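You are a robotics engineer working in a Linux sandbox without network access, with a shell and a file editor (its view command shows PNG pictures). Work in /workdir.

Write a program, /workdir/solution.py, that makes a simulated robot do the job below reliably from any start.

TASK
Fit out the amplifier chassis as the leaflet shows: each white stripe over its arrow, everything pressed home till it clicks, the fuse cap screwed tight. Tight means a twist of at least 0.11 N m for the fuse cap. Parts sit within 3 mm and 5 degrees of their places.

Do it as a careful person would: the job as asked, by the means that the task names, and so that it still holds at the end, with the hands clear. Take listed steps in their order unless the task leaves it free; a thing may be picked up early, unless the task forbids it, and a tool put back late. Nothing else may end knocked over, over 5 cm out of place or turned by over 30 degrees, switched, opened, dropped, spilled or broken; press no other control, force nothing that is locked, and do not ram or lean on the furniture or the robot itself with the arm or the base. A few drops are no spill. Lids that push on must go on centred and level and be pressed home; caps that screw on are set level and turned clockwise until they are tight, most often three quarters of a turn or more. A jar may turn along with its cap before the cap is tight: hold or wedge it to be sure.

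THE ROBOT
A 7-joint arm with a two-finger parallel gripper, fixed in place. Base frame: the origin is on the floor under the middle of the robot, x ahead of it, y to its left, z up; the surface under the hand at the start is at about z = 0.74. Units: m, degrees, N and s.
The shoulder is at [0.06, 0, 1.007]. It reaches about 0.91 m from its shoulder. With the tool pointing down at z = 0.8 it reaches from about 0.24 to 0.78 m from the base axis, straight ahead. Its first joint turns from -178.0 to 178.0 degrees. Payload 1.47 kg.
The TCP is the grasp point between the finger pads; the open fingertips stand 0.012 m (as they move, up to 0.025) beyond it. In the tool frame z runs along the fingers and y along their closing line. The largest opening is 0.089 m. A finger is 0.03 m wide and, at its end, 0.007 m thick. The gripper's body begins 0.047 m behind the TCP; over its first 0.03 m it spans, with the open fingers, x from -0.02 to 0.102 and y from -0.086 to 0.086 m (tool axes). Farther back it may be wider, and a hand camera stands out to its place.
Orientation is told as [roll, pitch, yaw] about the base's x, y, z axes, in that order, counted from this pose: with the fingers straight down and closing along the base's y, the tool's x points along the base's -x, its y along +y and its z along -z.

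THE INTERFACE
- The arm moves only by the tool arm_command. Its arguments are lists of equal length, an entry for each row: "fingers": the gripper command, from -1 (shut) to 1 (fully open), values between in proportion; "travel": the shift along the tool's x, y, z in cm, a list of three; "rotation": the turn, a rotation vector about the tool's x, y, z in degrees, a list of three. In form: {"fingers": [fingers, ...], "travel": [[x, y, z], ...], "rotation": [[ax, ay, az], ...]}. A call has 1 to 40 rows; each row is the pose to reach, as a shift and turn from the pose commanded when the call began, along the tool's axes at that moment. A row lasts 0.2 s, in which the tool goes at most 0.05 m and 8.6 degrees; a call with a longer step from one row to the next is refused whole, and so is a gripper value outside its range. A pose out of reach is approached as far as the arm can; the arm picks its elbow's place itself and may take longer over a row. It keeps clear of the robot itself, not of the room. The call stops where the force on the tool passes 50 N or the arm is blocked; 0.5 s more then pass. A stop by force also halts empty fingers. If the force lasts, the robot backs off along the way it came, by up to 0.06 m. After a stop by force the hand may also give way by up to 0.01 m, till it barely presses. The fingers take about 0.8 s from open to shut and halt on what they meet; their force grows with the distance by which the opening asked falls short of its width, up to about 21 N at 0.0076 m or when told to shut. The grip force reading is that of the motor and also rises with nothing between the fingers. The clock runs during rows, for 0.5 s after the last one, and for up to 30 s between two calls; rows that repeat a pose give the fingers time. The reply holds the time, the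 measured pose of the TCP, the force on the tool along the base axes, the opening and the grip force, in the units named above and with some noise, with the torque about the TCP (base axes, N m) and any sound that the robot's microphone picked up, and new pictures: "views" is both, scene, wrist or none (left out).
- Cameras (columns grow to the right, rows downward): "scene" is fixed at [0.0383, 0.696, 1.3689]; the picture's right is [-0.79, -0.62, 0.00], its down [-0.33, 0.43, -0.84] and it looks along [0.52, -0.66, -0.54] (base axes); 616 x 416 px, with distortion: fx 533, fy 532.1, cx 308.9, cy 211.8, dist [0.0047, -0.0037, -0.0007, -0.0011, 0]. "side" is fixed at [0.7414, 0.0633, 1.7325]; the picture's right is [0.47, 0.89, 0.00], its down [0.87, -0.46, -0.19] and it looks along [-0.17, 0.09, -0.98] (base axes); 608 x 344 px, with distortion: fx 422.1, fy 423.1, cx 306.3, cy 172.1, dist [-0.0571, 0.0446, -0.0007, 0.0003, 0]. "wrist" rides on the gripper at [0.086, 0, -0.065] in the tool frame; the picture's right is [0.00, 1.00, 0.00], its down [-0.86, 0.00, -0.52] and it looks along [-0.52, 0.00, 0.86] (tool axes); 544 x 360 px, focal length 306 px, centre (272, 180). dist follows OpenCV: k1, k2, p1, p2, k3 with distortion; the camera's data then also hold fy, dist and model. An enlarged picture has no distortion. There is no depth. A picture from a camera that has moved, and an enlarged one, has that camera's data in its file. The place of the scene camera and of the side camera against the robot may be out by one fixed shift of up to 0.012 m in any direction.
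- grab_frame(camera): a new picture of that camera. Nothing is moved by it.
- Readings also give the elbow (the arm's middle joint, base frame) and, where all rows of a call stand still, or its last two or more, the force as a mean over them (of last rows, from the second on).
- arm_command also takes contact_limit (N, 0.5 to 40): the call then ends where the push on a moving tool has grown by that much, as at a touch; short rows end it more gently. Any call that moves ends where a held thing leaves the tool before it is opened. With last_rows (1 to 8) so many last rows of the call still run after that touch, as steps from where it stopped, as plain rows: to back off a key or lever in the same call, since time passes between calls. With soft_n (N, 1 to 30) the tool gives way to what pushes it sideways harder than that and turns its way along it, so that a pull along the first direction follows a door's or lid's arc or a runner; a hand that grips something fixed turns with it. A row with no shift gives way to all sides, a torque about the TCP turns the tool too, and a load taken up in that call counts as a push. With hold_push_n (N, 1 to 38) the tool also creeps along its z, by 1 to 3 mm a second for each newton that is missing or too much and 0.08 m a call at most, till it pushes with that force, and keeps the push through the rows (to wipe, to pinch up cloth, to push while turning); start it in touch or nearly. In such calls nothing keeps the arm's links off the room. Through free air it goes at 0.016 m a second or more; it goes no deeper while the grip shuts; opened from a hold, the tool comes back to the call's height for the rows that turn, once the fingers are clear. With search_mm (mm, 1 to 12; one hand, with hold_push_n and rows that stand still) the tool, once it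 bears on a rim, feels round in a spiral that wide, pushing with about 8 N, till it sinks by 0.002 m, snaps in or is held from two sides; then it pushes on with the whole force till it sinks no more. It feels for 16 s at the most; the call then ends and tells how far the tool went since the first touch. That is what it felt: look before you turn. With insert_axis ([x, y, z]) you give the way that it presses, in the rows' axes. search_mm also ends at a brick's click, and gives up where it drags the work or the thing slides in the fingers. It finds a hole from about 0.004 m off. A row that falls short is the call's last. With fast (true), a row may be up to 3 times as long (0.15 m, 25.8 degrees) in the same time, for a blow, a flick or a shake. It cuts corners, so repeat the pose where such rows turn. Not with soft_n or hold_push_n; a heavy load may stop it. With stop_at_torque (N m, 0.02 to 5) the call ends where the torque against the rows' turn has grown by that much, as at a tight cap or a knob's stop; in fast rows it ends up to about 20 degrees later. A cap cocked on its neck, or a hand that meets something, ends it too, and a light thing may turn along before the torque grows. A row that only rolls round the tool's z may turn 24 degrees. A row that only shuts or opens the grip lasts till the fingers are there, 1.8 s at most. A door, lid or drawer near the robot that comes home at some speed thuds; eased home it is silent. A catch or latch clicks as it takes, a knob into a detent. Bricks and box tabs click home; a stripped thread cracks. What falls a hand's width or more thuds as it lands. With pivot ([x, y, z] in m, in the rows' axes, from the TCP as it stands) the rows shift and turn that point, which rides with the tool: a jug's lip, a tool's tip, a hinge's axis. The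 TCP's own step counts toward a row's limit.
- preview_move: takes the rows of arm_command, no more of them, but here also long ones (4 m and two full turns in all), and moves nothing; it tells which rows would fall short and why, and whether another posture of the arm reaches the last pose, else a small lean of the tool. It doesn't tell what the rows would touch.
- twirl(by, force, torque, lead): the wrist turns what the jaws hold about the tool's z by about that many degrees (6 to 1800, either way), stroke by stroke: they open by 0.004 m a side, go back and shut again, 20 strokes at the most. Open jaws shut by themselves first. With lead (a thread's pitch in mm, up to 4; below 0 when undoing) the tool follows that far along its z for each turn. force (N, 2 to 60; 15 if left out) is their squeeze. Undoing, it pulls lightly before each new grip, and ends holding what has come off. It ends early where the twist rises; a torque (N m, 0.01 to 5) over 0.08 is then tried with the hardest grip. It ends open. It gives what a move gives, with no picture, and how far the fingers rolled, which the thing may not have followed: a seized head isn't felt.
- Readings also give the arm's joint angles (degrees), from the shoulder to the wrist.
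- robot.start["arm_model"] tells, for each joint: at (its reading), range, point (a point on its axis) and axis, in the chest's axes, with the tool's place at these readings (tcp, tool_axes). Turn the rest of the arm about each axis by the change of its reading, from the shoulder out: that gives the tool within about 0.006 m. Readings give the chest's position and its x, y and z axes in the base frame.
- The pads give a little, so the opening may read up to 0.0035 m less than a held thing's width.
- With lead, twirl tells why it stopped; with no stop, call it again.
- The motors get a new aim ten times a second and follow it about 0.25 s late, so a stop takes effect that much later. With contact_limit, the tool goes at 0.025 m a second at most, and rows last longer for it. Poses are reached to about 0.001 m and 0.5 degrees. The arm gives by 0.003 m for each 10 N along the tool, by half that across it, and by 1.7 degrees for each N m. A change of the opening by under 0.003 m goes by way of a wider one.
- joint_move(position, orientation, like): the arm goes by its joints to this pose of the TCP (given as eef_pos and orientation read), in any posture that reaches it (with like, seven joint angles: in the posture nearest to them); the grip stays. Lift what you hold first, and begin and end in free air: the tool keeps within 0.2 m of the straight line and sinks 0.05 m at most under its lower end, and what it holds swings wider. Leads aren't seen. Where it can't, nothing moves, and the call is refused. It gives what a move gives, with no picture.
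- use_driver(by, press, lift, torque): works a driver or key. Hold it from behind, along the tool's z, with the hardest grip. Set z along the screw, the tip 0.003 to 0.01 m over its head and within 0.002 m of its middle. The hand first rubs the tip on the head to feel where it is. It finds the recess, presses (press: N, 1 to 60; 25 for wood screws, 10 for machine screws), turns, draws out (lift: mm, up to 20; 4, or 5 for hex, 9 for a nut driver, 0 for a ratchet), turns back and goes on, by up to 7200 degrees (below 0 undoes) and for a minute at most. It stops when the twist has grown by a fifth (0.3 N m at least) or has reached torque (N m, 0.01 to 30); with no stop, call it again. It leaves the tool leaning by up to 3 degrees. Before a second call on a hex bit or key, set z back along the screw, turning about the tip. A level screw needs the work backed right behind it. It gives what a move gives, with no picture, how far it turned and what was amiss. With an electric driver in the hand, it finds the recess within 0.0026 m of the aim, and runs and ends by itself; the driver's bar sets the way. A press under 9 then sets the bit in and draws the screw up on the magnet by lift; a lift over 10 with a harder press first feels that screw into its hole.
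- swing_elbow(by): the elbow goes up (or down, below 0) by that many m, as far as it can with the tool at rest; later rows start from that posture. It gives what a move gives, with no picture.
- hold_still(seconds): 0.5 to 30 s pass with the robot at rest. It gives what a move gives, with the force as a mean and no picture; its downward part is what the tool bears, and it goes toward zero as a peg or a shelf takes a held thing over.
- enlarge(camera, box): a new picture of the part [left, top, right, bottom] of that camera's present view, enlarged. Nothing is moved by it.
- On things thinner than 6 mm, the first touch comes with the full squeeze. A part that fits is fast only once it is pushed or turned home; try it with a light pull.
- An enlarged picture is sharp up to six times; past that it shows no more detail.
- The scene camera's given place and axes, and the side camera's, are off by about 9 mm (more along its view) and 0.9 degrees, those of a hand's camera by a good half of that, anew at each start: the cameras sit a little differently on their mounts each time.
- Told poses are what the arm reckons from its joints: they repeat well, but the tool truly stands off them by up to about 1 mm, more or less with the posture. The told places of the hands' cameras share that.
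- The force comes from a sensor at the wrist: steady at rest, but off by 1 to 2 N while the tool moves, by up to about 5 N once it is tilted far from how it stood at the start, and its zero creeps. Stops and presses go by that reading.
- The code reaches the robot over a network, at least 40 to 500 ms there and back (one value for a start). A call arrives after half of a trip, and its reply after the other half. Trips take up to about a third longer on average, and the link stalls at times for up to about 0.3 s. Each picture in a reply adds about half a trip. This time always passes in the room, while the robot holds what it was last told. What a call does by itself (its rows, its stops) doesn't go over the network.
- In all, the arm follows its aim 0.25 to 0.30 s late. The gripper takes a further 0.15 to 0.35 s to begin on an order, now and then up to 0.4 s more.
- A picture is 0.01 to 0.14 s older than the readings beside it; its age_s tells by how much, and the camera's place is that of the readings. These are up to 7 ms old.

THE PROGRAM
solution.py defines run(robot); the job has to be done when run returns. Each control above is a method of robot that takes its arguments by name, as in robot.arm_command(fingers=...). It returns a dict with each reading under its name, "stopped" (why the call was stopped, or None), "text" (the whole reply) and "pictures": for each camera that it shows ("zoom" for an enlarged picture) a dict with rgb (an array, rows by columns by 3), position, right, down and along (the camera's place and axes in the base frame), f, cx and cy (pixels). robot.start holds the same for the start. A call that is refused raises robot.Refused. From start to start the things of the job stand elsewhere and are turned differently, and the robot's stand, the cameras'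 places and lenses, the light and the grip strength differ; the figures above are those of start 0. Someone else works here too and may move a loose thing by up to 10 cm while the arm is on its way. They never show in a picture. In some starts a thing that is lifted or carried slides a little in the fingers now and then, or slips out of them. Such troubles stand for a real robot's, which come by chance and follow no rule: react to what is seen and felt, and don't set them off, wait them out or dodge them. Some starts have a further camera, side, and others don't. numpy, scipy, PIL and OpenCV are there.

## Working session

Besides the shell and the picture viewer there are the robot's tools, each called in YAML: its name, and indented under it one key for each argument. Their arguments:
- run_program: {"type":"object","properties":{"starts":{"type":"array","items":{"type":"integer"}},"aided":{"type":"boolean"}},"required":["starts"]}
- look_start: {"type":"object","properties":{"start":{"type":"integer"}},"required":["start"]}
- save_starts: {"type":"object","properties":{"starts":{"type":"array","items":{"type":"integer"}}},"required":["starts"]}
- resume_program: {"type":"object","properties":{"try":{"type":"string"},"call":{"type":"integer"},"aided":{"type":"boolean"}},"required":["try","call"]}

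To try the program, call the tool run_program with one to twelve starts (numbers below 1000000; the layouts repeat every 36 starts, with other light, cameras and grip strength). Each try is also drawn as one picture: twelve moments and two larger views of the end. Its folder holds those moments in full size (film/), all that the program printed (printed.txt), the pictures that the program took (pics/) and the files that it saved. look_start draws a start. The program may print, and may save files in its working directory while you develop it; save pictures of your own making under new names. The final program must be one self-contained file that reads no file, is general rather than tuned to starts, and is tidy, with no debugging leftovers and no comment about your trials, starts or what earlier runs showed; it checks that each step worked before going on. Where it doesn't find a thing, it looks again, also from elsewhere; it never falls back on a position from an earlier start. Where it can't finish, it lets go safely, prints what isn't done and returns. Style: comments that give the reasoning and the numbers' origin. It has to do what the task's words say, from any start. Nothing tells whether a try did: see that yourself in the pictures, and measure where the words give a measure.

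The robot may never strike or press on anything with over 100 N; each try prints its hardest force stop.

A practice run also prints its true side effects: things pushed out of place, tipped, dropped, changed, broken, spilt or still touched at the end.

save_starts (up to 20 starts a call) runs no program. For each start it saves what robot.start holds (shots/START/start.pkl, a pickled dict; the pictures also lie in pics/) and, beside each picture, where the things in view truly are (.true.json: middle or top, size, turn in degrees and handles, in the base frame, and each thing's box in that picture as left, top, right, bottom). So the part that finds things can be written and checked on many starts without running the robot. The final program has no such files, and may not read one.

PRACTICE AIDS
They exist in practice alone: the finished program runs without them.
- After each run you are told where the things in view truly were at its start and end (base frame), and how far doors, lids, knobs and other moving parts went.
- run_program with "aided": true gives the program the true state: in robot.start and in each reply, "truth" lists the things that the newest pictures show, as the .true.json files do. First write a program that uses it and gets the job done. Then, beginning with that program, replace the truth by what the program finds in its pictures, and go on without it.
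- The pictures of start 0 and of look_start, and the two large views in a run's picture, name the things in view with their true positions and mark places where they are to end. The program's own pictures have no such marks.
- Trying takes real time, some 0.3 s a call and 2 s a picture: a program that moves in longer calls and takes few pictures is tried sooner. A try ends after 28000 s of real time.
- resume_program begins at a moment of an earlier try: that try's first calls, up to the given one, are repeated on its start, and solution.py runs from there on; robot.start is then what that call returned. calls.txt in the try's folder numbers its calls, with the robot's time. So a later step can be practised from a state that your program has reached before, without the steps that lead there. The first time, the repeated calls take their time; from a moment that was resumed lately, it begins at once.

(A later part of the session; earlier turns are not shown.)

View /workdir/tmp/a.png

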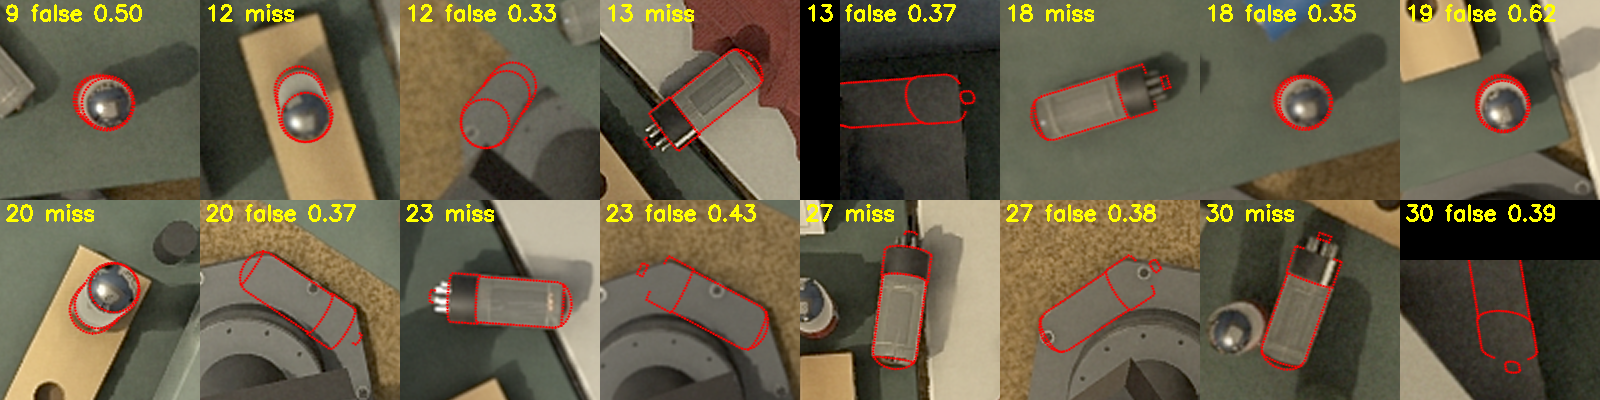

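```bash
cd /workdir && ls && wc -l src/*.py && cat src/a_base.py src/b_model.py
```

```text
ba.py
dev.py
exp
explib.py
mk.sh
mont.py
ov.py
pics
runs
shots
showg.py
sol.py
solution.py
src
start0
t_cal.py
t_col.py
t_dbg.py
t_fit.py
t_geo.py
t_search.py
tmp
tools_montage.py
truth.py
   95 src/a_base.py
  113 src/b_model.py
  155 src/c_view.py
  219 src/d_part.py
  582 total
import itertools

import cv2
import numpy as np
from scipy import ndimage
from scipy.optimize import least_squares
from scipy.spatial.transform import Rotation

TABLE = 0.74
UP = np.array([0.0, 0.0, 1.0])


# ---------------------------------------------------------------- geometry

def unit(v):
    v = np.asarray(v, float)
    return v / np.maximum(np.linalg.norm(v, axis=-1, keepdims=True), 1e-12)


def pose(position=(0, 0, 0), turn=(0, 0, 0)):
    """A 4 x 4 pose, or a stack of them, from a position and a rotation vector in degrees."""
    position, turn = np.broadcast_arrays(np.array(position, float), np.array(turn, float))
    T = np.tile(np.eye(4), turn.shape[:-1] + (1, 1))
    T[..., :3, :3] = Rotation.from_rotvec(np.radians(turn).reshape(-1, 3)).as_matrix().reshape(turn.shape + (3,))
    T[..., :3, 3] = position
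    return T


def spin(degrees):
    return pose(turn=np.multiply.outer(degrees, UP))


def frame(origin, z, x=(0.8, 0.6, 0.01)):
    """The pose with this origin and z axis whose x axis is nearest to x."""
    z = unit(z)
    y = unit(np.cross(z, x))
    T = np.eye(4)
    T[:3] = np.c_[np.cross(y, z), y, z, origin]
    return T


def turn_of(T):
    return Rotation.from_matrix(T[..., :3, :3]).as_rotvec(degrees=True)


def apply(T, points):
    """The points as seen from outside the pose T; a stack of poses gives a stack of point sets."""
    points = np.asarray(points)
    if T.ndim == 2:
        return points @ T[:3, :3].T + T[:3, 3]
    return points @ T[:, :3, :3].transpose(0, 2, 1) + T[:, None, :3, 3]


def raised(T, height):
    return pose(np.multiply.outer(height, UP)) @ T


def heading(degrees):
    angle = np.radians(degrees)
    return np.stack([np.cos(angle), np.sin(angle), 0 * angle], -1)


def bearing(v):
    return np.degrees(np.arctan2(v[..., 1], v[..., 0]))


def wrap(degrees):
    return (degrees + 180) % 360 - 180


def circle(radius, z, count=32):
    return radius * heading(np.arange(count) * 360 / count) + z * UP


def corners(low, high):
    return np.array(list(itertools.product(*zip(low, high))))


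def lattice(half_x, half_y, step):
    """A level grid of points round the origin: rows along y, columns along x."""
    x, y = np.meshgrid(*(np.arange(-round(h / step), round(h / step) + 1) * step for h in (half_x, half_y)))
    return np.stack([x, y, 0 * x], -1)


def ramp(value, zero, one):
    return np.clip((value - zero) / (one - zero), 0, 1)


def vertex(before, at, after):
    """Where the parabola through three neighbouring values peaks, in steps from the middle one."""
    return np.clip(0.5 * (before - after) / np.minimum(before - 2 * at + after, -1e-9), -0.5, 0.5)


inv = np.linalg.inv
norm = np.linalg.norm


# ---------------------------------------------------------------- the hand

# The hand camera in the tool frame: at the told place, looking 31 degrees in towards the fingers.
CAMERA = frame((0.086, 0, -0.065), (-0.5156, 0, 0.8568), (0, 1, 0))
FULL_OPENING = 0.089
PAD_HALF, PAD_BACK = 0.016, -0.017


def fingertip(opening):
    """How far the fingertips stand beyond the TCP; the fingers swing on links, so it varies."""
    return np.interp(opening, (0, 0.015, 0.032, 0.045, 0.06, 0.089), (0.0238, 0.025, 0.0246, 0.023, 0.0204, 0.0115))


def finger_boxes(opening):
    """Both fingers as boxes (low corner, high corner) in the tool frame: tip, shank and knuckle."""
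    y, tip = opening / 2, fingertip(opening)
    one = [((-PAD_HALF, y, tip - 0.009), (PAD_HALF, y + 0.007, tip)),
           ((-PAD_HALF, y, tip - 0.042), (PAD_HALF, y + 0.0135, tip - 0.009)),
           ((-PAD_HALF, y + 0.003, tip - 0.058), (PAD_HALF, y + 0.018, tip - 0.040))]
    return one + [((low[0], -high[1], low[2]), (high[0], -low[1], high[2])) for low, high in one]


# ---------------------------------------------------------------- the work

# The chassis frame: origin on the table under its middle, x to the right as seen from the knobs, y to the
# back. All sizes here were measured by triangulation with the hand camera. Every arrow points along -y.
SOCKET_TOP = 0.072
SOCKETS = np.array([(x, y, SOCKET_TOP) for x, y in
                    [(-0.058, 0.04), (-0.125, -0.04), (-0.06, -0.04), (0, -0.04), (0.06, -0.04), (0.12, -0.04)]])
HOLDER = np.array([-0.125, 0.04, 0.0775])
CHASSIS_BOXES = [((-0.16, -0.082, 0), (0.16, 0.078, 0.055)),  # the case
                 ((-0.10, -0.098, 0), (0.03, -0.082, 0.04)),  # its knobs
                 ((-0.006, 0.016, 0), (0.046, 0.072, 0.102)),  # the two transformers
                 ((0.072, 0.010, 0), (0.146, 0.075, 0.116))]

# The wooden stands lie along their y. One has a small hole for the fuse in place of its first valve hole.
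STAND_HALF, STAND_TOP = (0.027, 0.135), 0.018
STAND_HOLES = (-0.1, -0.0333, 0.0, 0.0333, 0.1)


class Kind:
    """A kind of part. All are round about their z axis, with the origin at the foot.

    bands: from the foot up, each a colour and its outline as (height, radius) pairs in mm.
    top: the colour seen from above, and the radii (mm) of the flat circles there.
    grip: the stretch of heights (mm) that the pads may hold.
    keyed: whether it has a white stripe, which is then on its +x side.
    """

    def __init__(self, name, bands, top, grip, keyed=False):
        self.name, self.keyed, self.grip = name, keyed, np.array(grip) / 1000
        self.bands = [(colour, np.array(outline) / 1000) for colour, outline in bands]
        self.top, *self.discs = top[0], *(radius / 1000 for radius in top[1:])
        self.profile = np.vstack([outline for _, outline in self.bands])
        self.length, self.radius = self.profile.max(0)
        self.width = 2 * self.radius_at(self.grip.mean())
        # The edges that show in a picture are the silhouettes of these point sets.
        shapes = [outline[:2] if colour == "pins" else outline for colour, outline in self.bands]
        shapes += [[(self.length, radius)] for radius in self.discs]
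        self.shapes = [np.vstack([circle(r, z, 48) for z, r in outline]) for outline in shapes]

    def radius_at(self, height):
        return np.interp(height, *self.profile.T, left=0, right=0)

    def middle(self, where):
        return apply(where, self.length / 2 * UP)

    def foot_height(self, tilt):
        """How high the foot is over a level surface on which the part rests at this tilt."""
        return (self.profile @ (-np.cos(np.radians(tilt)), np.sin(np.radians(tilt)))).max()


def valve(name, colour, length, radius):
    glass = [(31.5, radius), (length - 10, radius), (length - 6, radius - 1.3)]
    dome = [glass[-1], (length - 3, 0.7 * radius), (length - 1, 0.42 * radius), (length, 1)]
    bands = [PINS, (colour, BASE), ("glass", glass), ("mirror", dome)]
    return Kind(name, bands, ("dome",), (34, length - 9), keyed=True)


PINS = ("pins", [(0, 4), (3.9, 4), (4, 10), (13.5, 10)])
BASE = [(13.5, 16), (31.5, 16)]
FUSE = Kind("fuse", [("metal", [(0, 3.2), (6, 3.2)]), ("clear", [(6, 3), (26, 3)]), ("metal", [(26, 3.2), (32, 3.2)])],
            ("steel", 3.2), (20, 32))
CAP = Kind("fuse cap", [("shade", [(0, 12.5), (24.5, 12.5)])], ("slate", 12.5), (6, 24.5))
CAPACITOR = Kind("capacitor", [PINS, ("blue", BASE), ("blue", [(31.5, 17), (84, 17)])], ("metal", 15.2), (34, 83),
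                 keyed=True)
SHORT = valve("short valve", "red", 71.3, 14.5)
TALL = valve("tall valve", "black", 93.3, 15)
RECTIFIER = valve("rectifier", "yellow", 83.3, 15)
SHIELD = Kind("shield", [("mirror", [(0, 20.3), (77, 20.3)])], ("steel", 20, 8), (25, 77))

# A hole and a stand are fitted to pictures like parts, as flat things that consist of their edges alone.
HOLE = Kind("hole", [("wood", [(0, 11)])], ("wood",), (0, 0))
STAND = Kind("stand", [("wood", [(0, 11)])], ("wood",), (0, 0))
STAND.shapes = [corners((-STAND_HALF[0], -STAND_HALF[1], 0), (*STAND_HALF, 0))]
STAND.shapes += [HOLE.shapes[0] + (0, y, 0) for y in STAND_HOLES]

# Colours as ranges of brightness, greenness and warmth (see tones) relative to the mat. They cover 95 % of what
# each surface was measured to show under warm, cool, bright and dim light.
COLOURS = {"red": ((-1.6, 0.7), (-2, -0.25), (0.5, 3)),
           "yellow": ((-1, 1.1), (0.12, 2), (0.85, 3)),
           "blue": ((-1, 0.8), (-0.4, -0.03), (-3, -0.4)),
           "black": ((-2.5, 0.15), (-0.2, -0.075), (-0.05, 0.2)),
           "shade": ((-3, -0.7), (-0.2, 0.05), (-0.1, 0.3)),
           "slate": ((-0.8, 0.45), (-0.2, -0.085), (0, 0.12)),
           "glass": ((-0.05, 0.55), (-0.16, -0.065), (0.03, 0.25)),
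           "dome": ((-0.9, 0.8), (-0.2, -0.1), (-0.4, 0.05)),
           "steel": ((0.3, 2), (-0.2, -0.07), (-0.3, 0.25)),
           "metal": ((-0.5, 2), (-0.2, -0.07), (-0.3, 0.3)),
           "wood": ((-0.6, 1.2), (-0.07, 0.12), (0.42, 0.8)),
           "mat": ((-1.5, 0.4), (-0.035, 0.08), (-0.12, 0.12))}
```

```bash
cd /workdir && cat src/c_view.py src/d_part.py
```

```text
# ---------------------------------------------------------------- pictures

class View:
    """A picture with its camera. Pixels that show the robot's own fingers are marked unknown (NaN)."""

    def __init__(self, picture, mount=np.eye(4), balance=(0, 1), opening=None):
        self.told = np.eye(4)
        self.told[:3] = np.column_stack([picture[key] for key in ("right", "down", "along", "position")])
        self.pose = self.told @ mount
        self.focal = picture["f"]
        self.centre = np.array([picture["cx"], picture["cy"]]) - 0.5
        self.rgb = picture["rgb"].astype(np.float32)
        self.balance, self.tones = balance, None
        if opening is not None:
            fingers = np.zeros(self.rgb.shape[:2], np.uint8)
            for low, high in finger_boxes(opening):
                # The allowance is for the camera's uncertain seat; the pads' inner faces get less of it.
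                box = corners(np.subtract(low, (0.003, 0.0015, 0.003)), np.add(high, (0.003, 0.0015, 0.003)))
                pixels = self.project(apply(self.told @ inv(CAMERA), box))
                cv2.fillConvexPoly(fingers, cv2.convexHull(pixels.round().astype(np.int32)), 1)
            self.rgb[fingers > 0] = np.nan

    @property
    def eye(self):
        return self.pose[:3, 3]

    def project(self, points):
        local = (points - self.eye) @ self.pose[:3, :3]
        return self.centre + self.focal * local[..., :2] / np.maximum(local[..., 2:], 0.01)

    def rays(self, pixels):
        """The rays through these pixels, each of unit depth."""
        flat = (pixels - self.centre) / self.focal
        return flat @ self.pose[:3, :2].T + self.pose[:3, 2]

    def at(self, points, image=None):
        """What the picture, or a layer made from it, shows at these points of the room."""
        return sample(self.rgb if image is None else image, self.project(points))

    def sees(self, point):
        return np.isfinite(self.at(np.array([point]))).all()


def sample(image, pixels):
    flat = np.clip(pixels.reshape(-1, 2), -9, 9000).astype(np.float32)
    # OpenCV takes no more than 32767 places in a row, so they are folded into rows of 1024.
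    folded = np.resize(flat, (len(flat) // 1024 + 1, 1024, 2))
    values = cv2.remap(image, folded, None, cv2.INTER_LINEAR, borderValue=(np.nan,) * 4)
    return values.reshape((-1,) + image.shape[2:])[:len(flat)].reshape(pixels.shape[:-1] + image.shape[2:])


def known_mean(values, weights=1.0, axis=0, doubt=1e-6):
    """The weighted mean of the known values; doubt is the weight of an extra zero."""
    weights = np.isfinite(values) * weights
    return (np.nan_to_num(values) * weights).sum(axis) / (weights.sum(axis) + doubt)


def peaks(score, apart, count):
    """Rows and columns of the highest local maxima."""
    top = np.argwhere((score == ndimage.maximum_filter(score, apart)) & (score > 0))
    return top[np.argsort(-score[tuple(top.T)])[:count]]


# ---------------------------------------------------------------- the chassis

def socket_face(points):
    """Brightness of a socket's top, in its own frame: eight pin holes and the keyed middle hole on white."""
    def outside(centre, radius):
        return ramp(norm(points[..., :2] - centre[:2], axis=-1), radius - 0.0004, radius + 0.0004)

    face = outside(np.zeros(2), 0.0043) * outside(np.array([0, -0.0042]), 0.0013)
    for pin in 0.0087 * heading(22.5 + 45 * np.arange(8)):
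        face = face * outside(pin, 0.0014)
    return face.astype(np.float32)


def spot_chassis(view):
    """The chassis pose that best explains a picture's white discs, and how well (0 to 1).

    The picture is laid flat at the height of the sockets, so only the true chassis has their pattern at
    its true size; the drawings on the leaflet do not.
    """
    step = 0.003
    grid = lattice(0.6, 0.9, step) + (0.4, 0, TABLE + SOCKET_TOP)
    light = np.log(view.at(grid).mean(-1) + 10)
    radius = norm(lattice(0.027, 0.027, step), axis=-1)

    def ring(inner, outer):
        kernel = ((radius >= inner) & (radius <= outer)).astype(np.float32)
        blind = cv2.filter2D(np.isnan(light).astype(np.float32), -1, kernel) > 0.5
        return np.where(blind, np.nan, cv2.filter2D(np.nan_to_num(light), -1, kernel / kernel.sum()))

    face = ring(0.006, 0.015)
    disc = np.nan_to_num(ramp(face - ring(0.020, 0.027), 0.1, 0.55) * ramp(face - ring(0, 0.0035), -0.1, 0.1))
    disc = cv2.dilate(disc.astype(np.float32), np.ones((2, 2))) * 0.5 + disc * 0.5
    found = grid[tuple(peaks(disc, 7, 40).T)]
    best = (0.0, np.eye(4))
    # Any two discs may be any two sockets; the other four then say whether that is so.
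    for a, b in itertools.permutations(found, 2):
        for p, q in itertools.combinations(SOCKETS, 2):
            if abs(norm(b - a) - norm(q - p)) < 0.008:
                guess = pose((a + b) / 2) @ spin(bearing(b - a) - bearing(q - p)) @ pose(-(p + q) / 2)
                score = known_mean(sample(disc, (apply(guess, SOCKETS) - grid[0, 0])[:, :2] / step), doubt=0.01)
                best = max(best, (score, guess), key=lambda entry: entry[0])
    return best


def sight_socket(view, socket, reach):
    """The pixel at which an empty socket's middle is seen, within reach of its expected pose; or None."""
    step, half = 0.0004, 0.0128
    patch = view.at(apply(socket, lattice(half + reach, half + reach, step))).mean(-1)
    if np.isnan(patch).mean() > 0.2:
        return None
    inner = lattice(half, half, step)
    mask = (norm(inner, axis=-1) < half + 0.002).astype(np.float32)
    fit = np.nan_to_num(cv2.matchTemplate(np.nan_to_num(patch), socket_face(inner), cv2.TM_CCOEFF_NORMED, mask=mask),
                        posinf=0, neginf=0)
    i, j = np.unravel_index(fit.argmax(), fit.shape)
    if fit[i, j] < 0.65 or not 0 < min(i, j) <= max(i, j) < len(fit) - 1:
        return None
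    shift = np.array([j + vertex(*fit[i, j - 1:j + 2]), i + vertex(*fit[i - 1:i + 2, j])]) - len(fit) // 2
    return view.project(apply(socket, np.r_[shift * step, 0]))


def calibrate(views, chassis):
    """The chassis pose and the hand camera's true seat, from the sockets as seen from several sides.

    Returns them with the number of sightings that agree to half a millimetre.
    """
    mount, agreed = np.eye(4), 0
    for reach in (0.016, 0.003):
        seen = [(view, socket, sight_socket(view, chassis @ pose(socket), reach))
                for view in views for socket in SOCKETS]
        seen = [entry for entry in seen if entry[2] is not None]
        if len(seen) < 8:
            break

        def misfit(x):
            for view in views:
                view.pose = view.told @ pose(x[4:7] / 1000, x[7:])
            moved = chassis @ pose(x[:3] / 1000, x[3] * UP)
            errors = [(view.project(apply(moved, socket)) - pixel) / view.focal * norm(view.eye - moved[:3, 3])
                      for view, socket, pixel in seen]
            # In mm. Weak ties keep the table's height and the camera's seat near what is told of them.
            height = (moved[2, 3] - TABLE) * 1000
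            return np.r_[np.ravel(errors) * 1000, height * 0.3, x[4:7] * 0.02, x[7:] * 0.1]

        fit = least_squares(misfit, np.r_[np.zeros(4), mount[:3, 3] * 1000, turn_of(mount)], loss="soft_l1", f_scale=0.3)
        agreed = int((norm(misfit(fit.x)[:-7].reshape(-1, 2), axis=1) < 0.5).sum())
        chassis = chassis @ pose(fit.x[:3] / 1000, fit.x[3] * UP)
        mount = pose(fit.x[4:7] / 1000, fit.x[7:])
    calibrate.dbg=(len(seen),np.median(np.abs(fit.fun[:-7])),seen,fit.fun[:-7].reshape(-1,2))
    return chassis, mount, agreed


# ---------------------------------------------------------------- finding parts

def tones(view):
    """Brightness, greenness and warmth of each pixel, as logarithms, so that shade changes only the first."""
    if view.tones is None:
        red, green, blue = np.log(view.rgb + 6).transpose(2, 0, 1)
        plain = np.dstack([cv2.GaussianBlur((red + green + blue) / 3, (3, 3), 0.6),
                           cv2.GaussianBlur(green - (red + blue) / 2, (5, 5), 1.0),
                           cv2.GaussianBlur(red - blue, (5, 5), 1.0)])
        view.tones = ((plain - view.balance[0]) * view.balance[1]).astype(np.float32)
    return view.tones


def outline(view, kind, where, spacing):
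    """Points along the part's visible edges, in its own frame, with their normals in the picture."""
    points, normals = [], []
    scale = view.focal / norm(view.eye - kind.middle(where))
    for shape in kind.shapes:
        pixels = view.project(apply(where, shape))
        loop = cv2.convexHull(pixels.astype(np.float32), returnPoints=False)[:, 0]
        loop = np.r_[loop, loop[0]]
        sides = np.diff(pixels[loop], axis=0)
        way = np.r_[0, np.cumsum(norm(sides, axis=1))]
        stops = np.arange(0, way[-1], spacing * scale)
        points.append(np.column_stack([np.interp(stops, way, column) for column in shape[loop].T]))
        normals.append(unit(sides[np.searchsorted(way, stops, "right") - 1] @ [[0, -1], [1, 0]]))
    points, normals = np.vstack(points), np.vstack(normals)
    # An edge is hidden where the line from it to the camera runs through the part itself.
    sight = points + np.multiply.outer(np.geomspace(0.001, 0.08, 14), unit(apply(inv(where), view.eye) - points))
    hidden = (norm(sight[..., :2], axis=-1) < kind.radius_at(sight[..., 2]) - 0.0005).any(0)
    return points[~hidden], normals[~hidden]


def nearest_edges(view, points, normals, reach):
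    """For each point of the room: the nearest clear edge along its normal, and how clear it is (0 to 1, or NaN)."""
    pixels = view.project(points)
    span = max(reach * view.focal / norm(view.eye - points.mean(0)), 2.0)
    offsets = np.linspace(-span, span, 2 * int(min(span, 10)) + 5)
    line = pixels[:, None] + offsets[:, None] * normals[:, None]
    across, along = normals[:, None] * max(0.8, span / 10), normals[:, None] @ [[0, -1], [1, 0]]
    change = sum(sample(tones(view), line + across + k * along) - sample(tones(view), line - across + k * along)
                 for k in (-1.5, 0, 1.5)) / 3
    # Hue counts for more than brightness, since shadows have edges too.
    contrast = norm(change * (1, 3, 1), axis=-1)
    seen = np.isfinite(contrast[:, len(offsets) // 2])
    contrast = np.nan_to_num(contrast, nan=9.0)
    before, at, after = contrast[:, :-2], contrast[:, 1:-1], contrast[:, 2:]
    clear = np.where((at >= before) & (at > after) & (at < 9), at**2 / (at**2 + 0.12**2), 0)
    best = (clear * np.exp(-0.7 * (offsets[1:-1] / span)**2)).argmax(1)
    pick = np.arange(len(points)), best
    shift = offsets[best + 1] + vertex(before[pick], at[pick], after[pick]) * (offsets[1] - offsets[0])
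    return pixels + shift[:, None] * normals, np.where(seen, clear[pick], np.nan)


def fit_part(views, kind, guess, doubt, reaches):
    """Pulls the part's outline onto the edges in the pictures. Returns the pose and the share of outline found.

    doubt: how far the guess may be off along its x, y, z (mm) and about them (degrees).
    reaches: how far to look for edges in each round (mm).
    """
    centre = pose(kind.length / 2 * UP)

    def placed(x):
        return guess @ centre @ pose(x[..., :3] / 1000, x[..., 3:]) @ inv(centre)

    x, share = np.zeros(6), 0.0
    for reach in reaches:
        nudged = placed(x + np.eye(7, 6, -1) * 0.1)
        slopes, errors, clear, grain = [], [], [], []
        for view in views:
            points, normals = outline(view, kind, nudged[0], min(0.0025, kind.radius / 3))
            room = apply(nudged, points)
            edges, strength = nearest_edges(view, room[0], normals, reach / 1000)
            millimetres = norm(view.eye - room[0], axis=1) / view.focal * 1000
            gaps = ((edges - view.project(room)) * normals).sum(-1) * millimetres
            slopes.append((gaps[0] - gaps[1:]).T / 0.1)
            errors.append(gaps[0])
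            clear.append(strength)
            grain.append(0.25 + 0.6 * millimetres)
        slopes, errors, clear, grain = map(np.concatenate, (slopes, errors, clear, grain))
        step = np.zeros(6)
        for _ in range(5):
            # Neighbouring points share their errors, so each counts as if it were good to 2 mm only.
            weights = np.nan_to_num(clear) / (1 + ((errors - slopes @ step) / (0.4 * grain + reach / 5))**2) / 2**2
            prior = 1 / np.square(doubt)
            step = np.linalg.solve(slopes.T * weights @ slopes + np.diag(prior), slopes.T * weights @ errors - prior * x)
        x = x + step
        share = known_mean(clear * ramp(abs(errors - slopes @ step) / grain, 1.7, 0.8), doubt=5)
    return placed(x), float(share)


def colour_balance(views, chassis):
    """The offset and gain that make tones the same in any light.

    Afterwards the green mat, which is most of what lies round the chassis, has no greenness and no warmth,
    the white sockets have a brightness of 1, and the black transformers a greenness of -0.11.
    """
    def shown(points):
        values = np.vstack([view.at(apply(chassis, points).reshape(-1, 3), tones(view)) for view in views])
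        return values[np.isfinite(values).all(1)]

    around = shown(lattice(0.24, 0.2, 0.01))
    mat = np.median(around, 0)
    for spread in (4, 2, 1, 1):
        mat = np.median(around[norm((around - mat) / (0.3, 0.04, 0.08), axis=1) < spread], 0)
    white = np.median(shown(SOCKETS[:, None] + circle(0.0135, 0, 8)), 0)
    tops = [lattice(0.015, 0.006, 0.003) + (np.add(low, high) / 2 + high[2] / 2 * UP) for low, high in CHASSIS_BOXES[2:]]
    black = np.median(shown(np.array(tops)), 0)
    return np.array([(white[0] - 1, mat[1], mat[2]), (1, 0.11 / np.clip(mat[1] - black[1], 0.05, 0.16), 1)])


def is_colour(values, colour):
    """How well tones fit a colour (0 to 1; NaN where unknown)."""
    low, high = np.array(COLOURS[colour], np.float32).T
    beyond = np.maximum(low - values, values - high) / np.float32((0.3, 0.05, 0.15))
    return np.clip(1 - beyond, 0, 1).prod(-1)


def colour_map(views, places, colour):
    """How much of this colour the pictures agree on at these places; steep lines of sight count most."""
    shown = [is_colour(view.at(places, tones(view)), colour) for view in views]
    steep = [unit(view.eye - places)[..., 2]**8 for view in views]
    return known_mean(np.array(shown), np.array(steep), doubt=0.05).astype(np.float32)


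def likeness(views, kind, feet, axes):
    """For each of many poses: how well the part's colours show there, and stop at its edges (0 to 1)."""
    sides = [(colour, outline) for colour, outline in kind.bands if colour in COLOURS]
    shown, weights = [], []
    for view in views:
        sight = unit(view.eye - feet - axes * kind.length / 2)
        end_on = (sight * axes).sum(-1)
        facing = unit(sight - end_on[:, None] * axes)
        across = np.cross(axes, facing)

        def share(colour, spots):
            points = [feet + z * axes + x * facing + y * across for z, x, y in spots]
            return is_colour(view.at(np.array(points), tones(view)), colour).mean(0)

        scores, areas = [], []
        for colour, outline in sides:
            (low, radius), high = outline[0], outline[-1, 0]
            heights = np.linspace(low, high, 9)[[1, 4, 7]]
            inside = share(colour, [(z, 0.75 * radius, y * radius) for z in heights for y in (-0.65, 0.65)])
            outside = share(colour, [(z, 0, y * radius) for z in heights[::2] for y in (-1.35, 1.35)])
            scores.append(inside * (1 - 0.6 * outside))
            # A band seen nearly end on is a sliver or hidden; black is hard to tell in a part's own shade.
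            areas.append(ramp(abs(end_on), 0.98, 0.6 if colour == "black" else 0.85))
        # A second circle on top is a hole, which shows another colour.
        rim = circle(kind.radius, kind.length if kind.discs else kind.length - 0.005, 8)[:, [2, 0, 1]]
        inside = share(kind.top, rim * (1, 0.68, 0.68))
        outside = share(kind.top, rim[2:7] * (1, 1.35, 1.35))
        if len(kind.discs) > 1:
            outside = np.maximum(outside, share(kind.top, rim[:1] * (1, 0, 0)))
        shown.append(scores + [inside * (1 - 0.6 * outside)])
        weights.append(areas + [ramp(end_on, 0.5, 0.9)])
    shown, weights = np.array(shown), np.array(weights)
    # Every feature that can be seen has to be there: a geometric mean.
    evidence = np.minimum((weights * np.isfinite(shown)).sum(0), 1.5)
    return np.exp(known_mean(np.log(known_mean(shown, weights) + 0.03), evidence)) * ramp(evidence.sum(0), 0, 1)


def views_of(views, point, count):
    """The pictures taken from nearest to a point that show it."""
    return sorted((view for view in views if view.sees(point)), key=lambda view: norm(view.eye - point))[:count]


def pose_doubt(tilt):
    """How far a resting part may be from a first guess; its frame has x up if it lies, z up if it stands."""
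    return (4, 4, 3, 3, 3, 0.01) if tilt < 5 else (3, 4, 4, 8, 4, 0.01) if tilt > 85 else (5, 5, 5, 10, 10, 0.01)


def search(views, kind, region, rests, allowed):
    """Likely poses of a part, as (score, pose), best first.

    region: a level grid of places. rests: the (tilt, surface height) pairs to try. allowed: a test of a pose.
    Patches of the part's colours give places; colours give the direction; edges give the pose and the verdict.
    """
    step = norm(region[0, 1] - region[0, 0])
    guesses = []
    for tilt, surface in rests:
        upright = tilt % 180 == 0
        marks = [(colour, outline[:, 0].mean()) for colour, outline in kind.bands if colour in COLOURS]
        marks = [(kind.top, kind.length - 0.002)] + marks[:1] if upright else marks[-2:]
        lean = np.radians(tilt)
        axes = heading(np.arange(0, 1 if upright else 360, 12)) * np.sin(lean) + UP * np.cos(lean)
        shifts = lattice(0.4 * kind.radius, 0.4 * kind.radius, kind.radius * (0.1 if upright else 0.2)).reshape(-1, 1, 3)
        for colour, height in marks:
            places = region + (surface + kind.foot_height(tilt) + height * np.cos(lean)) * UP
            patch = colour_map(views, places, colour)
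            patch = (cv2.GaussianBlur(patch, None, 0.5 * kind.radius / step)
                     - 0.8 * cv2.GaussianBlur(patch, None, 1.3 * kind.radius / step))
            for place in places[tuple(peaks(patch - 0.03, 5, 25).T)]:
                near = views_of(views, place, 6)
                feet = (place + shifts - height * axes).reshape(-1, 3)
                tried = np.tile(axes, (len(shifts), 1))
                if near:
                    score = likeness(near, kind, feet, tried)
                    guess = frame(feet[score.argmax()], tried[score.argmax()], (0.01, 0, 1))
                    if score.max() > 0.2 and allowed(kind, guess):
                        guesses.append((score.max(), guess, tilt))
    search.dbg=guesses
    found = []
    for _, guess, tilt in sorted(guesses, key=lambda entry: -entry[0]):
        if len(found) < 14 and all(norm(guess[:3, 3] - where[:3, 3]) > 0.003 for _, where in found):
            found.append(examine(views_of(views, kind.middle(guess), 6), kind, guess, pose_doubt(tilt)))
    return sorted(found, key=lambda entry: -entry[0])


def examine(views, kind, guess, doubt):
    """Fits a part to pictures, and scores the outcome by edges and colours together (0 to 1)."""
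    if not views:
        return 0.0, guess
    reaches = np.array([6, 4, 3, 2, 1.5, 1]) * min(1, kind.radius / 0.006)
    where, edges = fit_part(views, kind, guess, doubt, reaches)
    examine.dbg = edges, likeness(views, kind, where[None, :3, 3], where[None, :3, 2])[0]
    return edges * np.sqrt(likeness(views, kind, where[None, :3, 3], where[None, :3, 2])[0]), where
```

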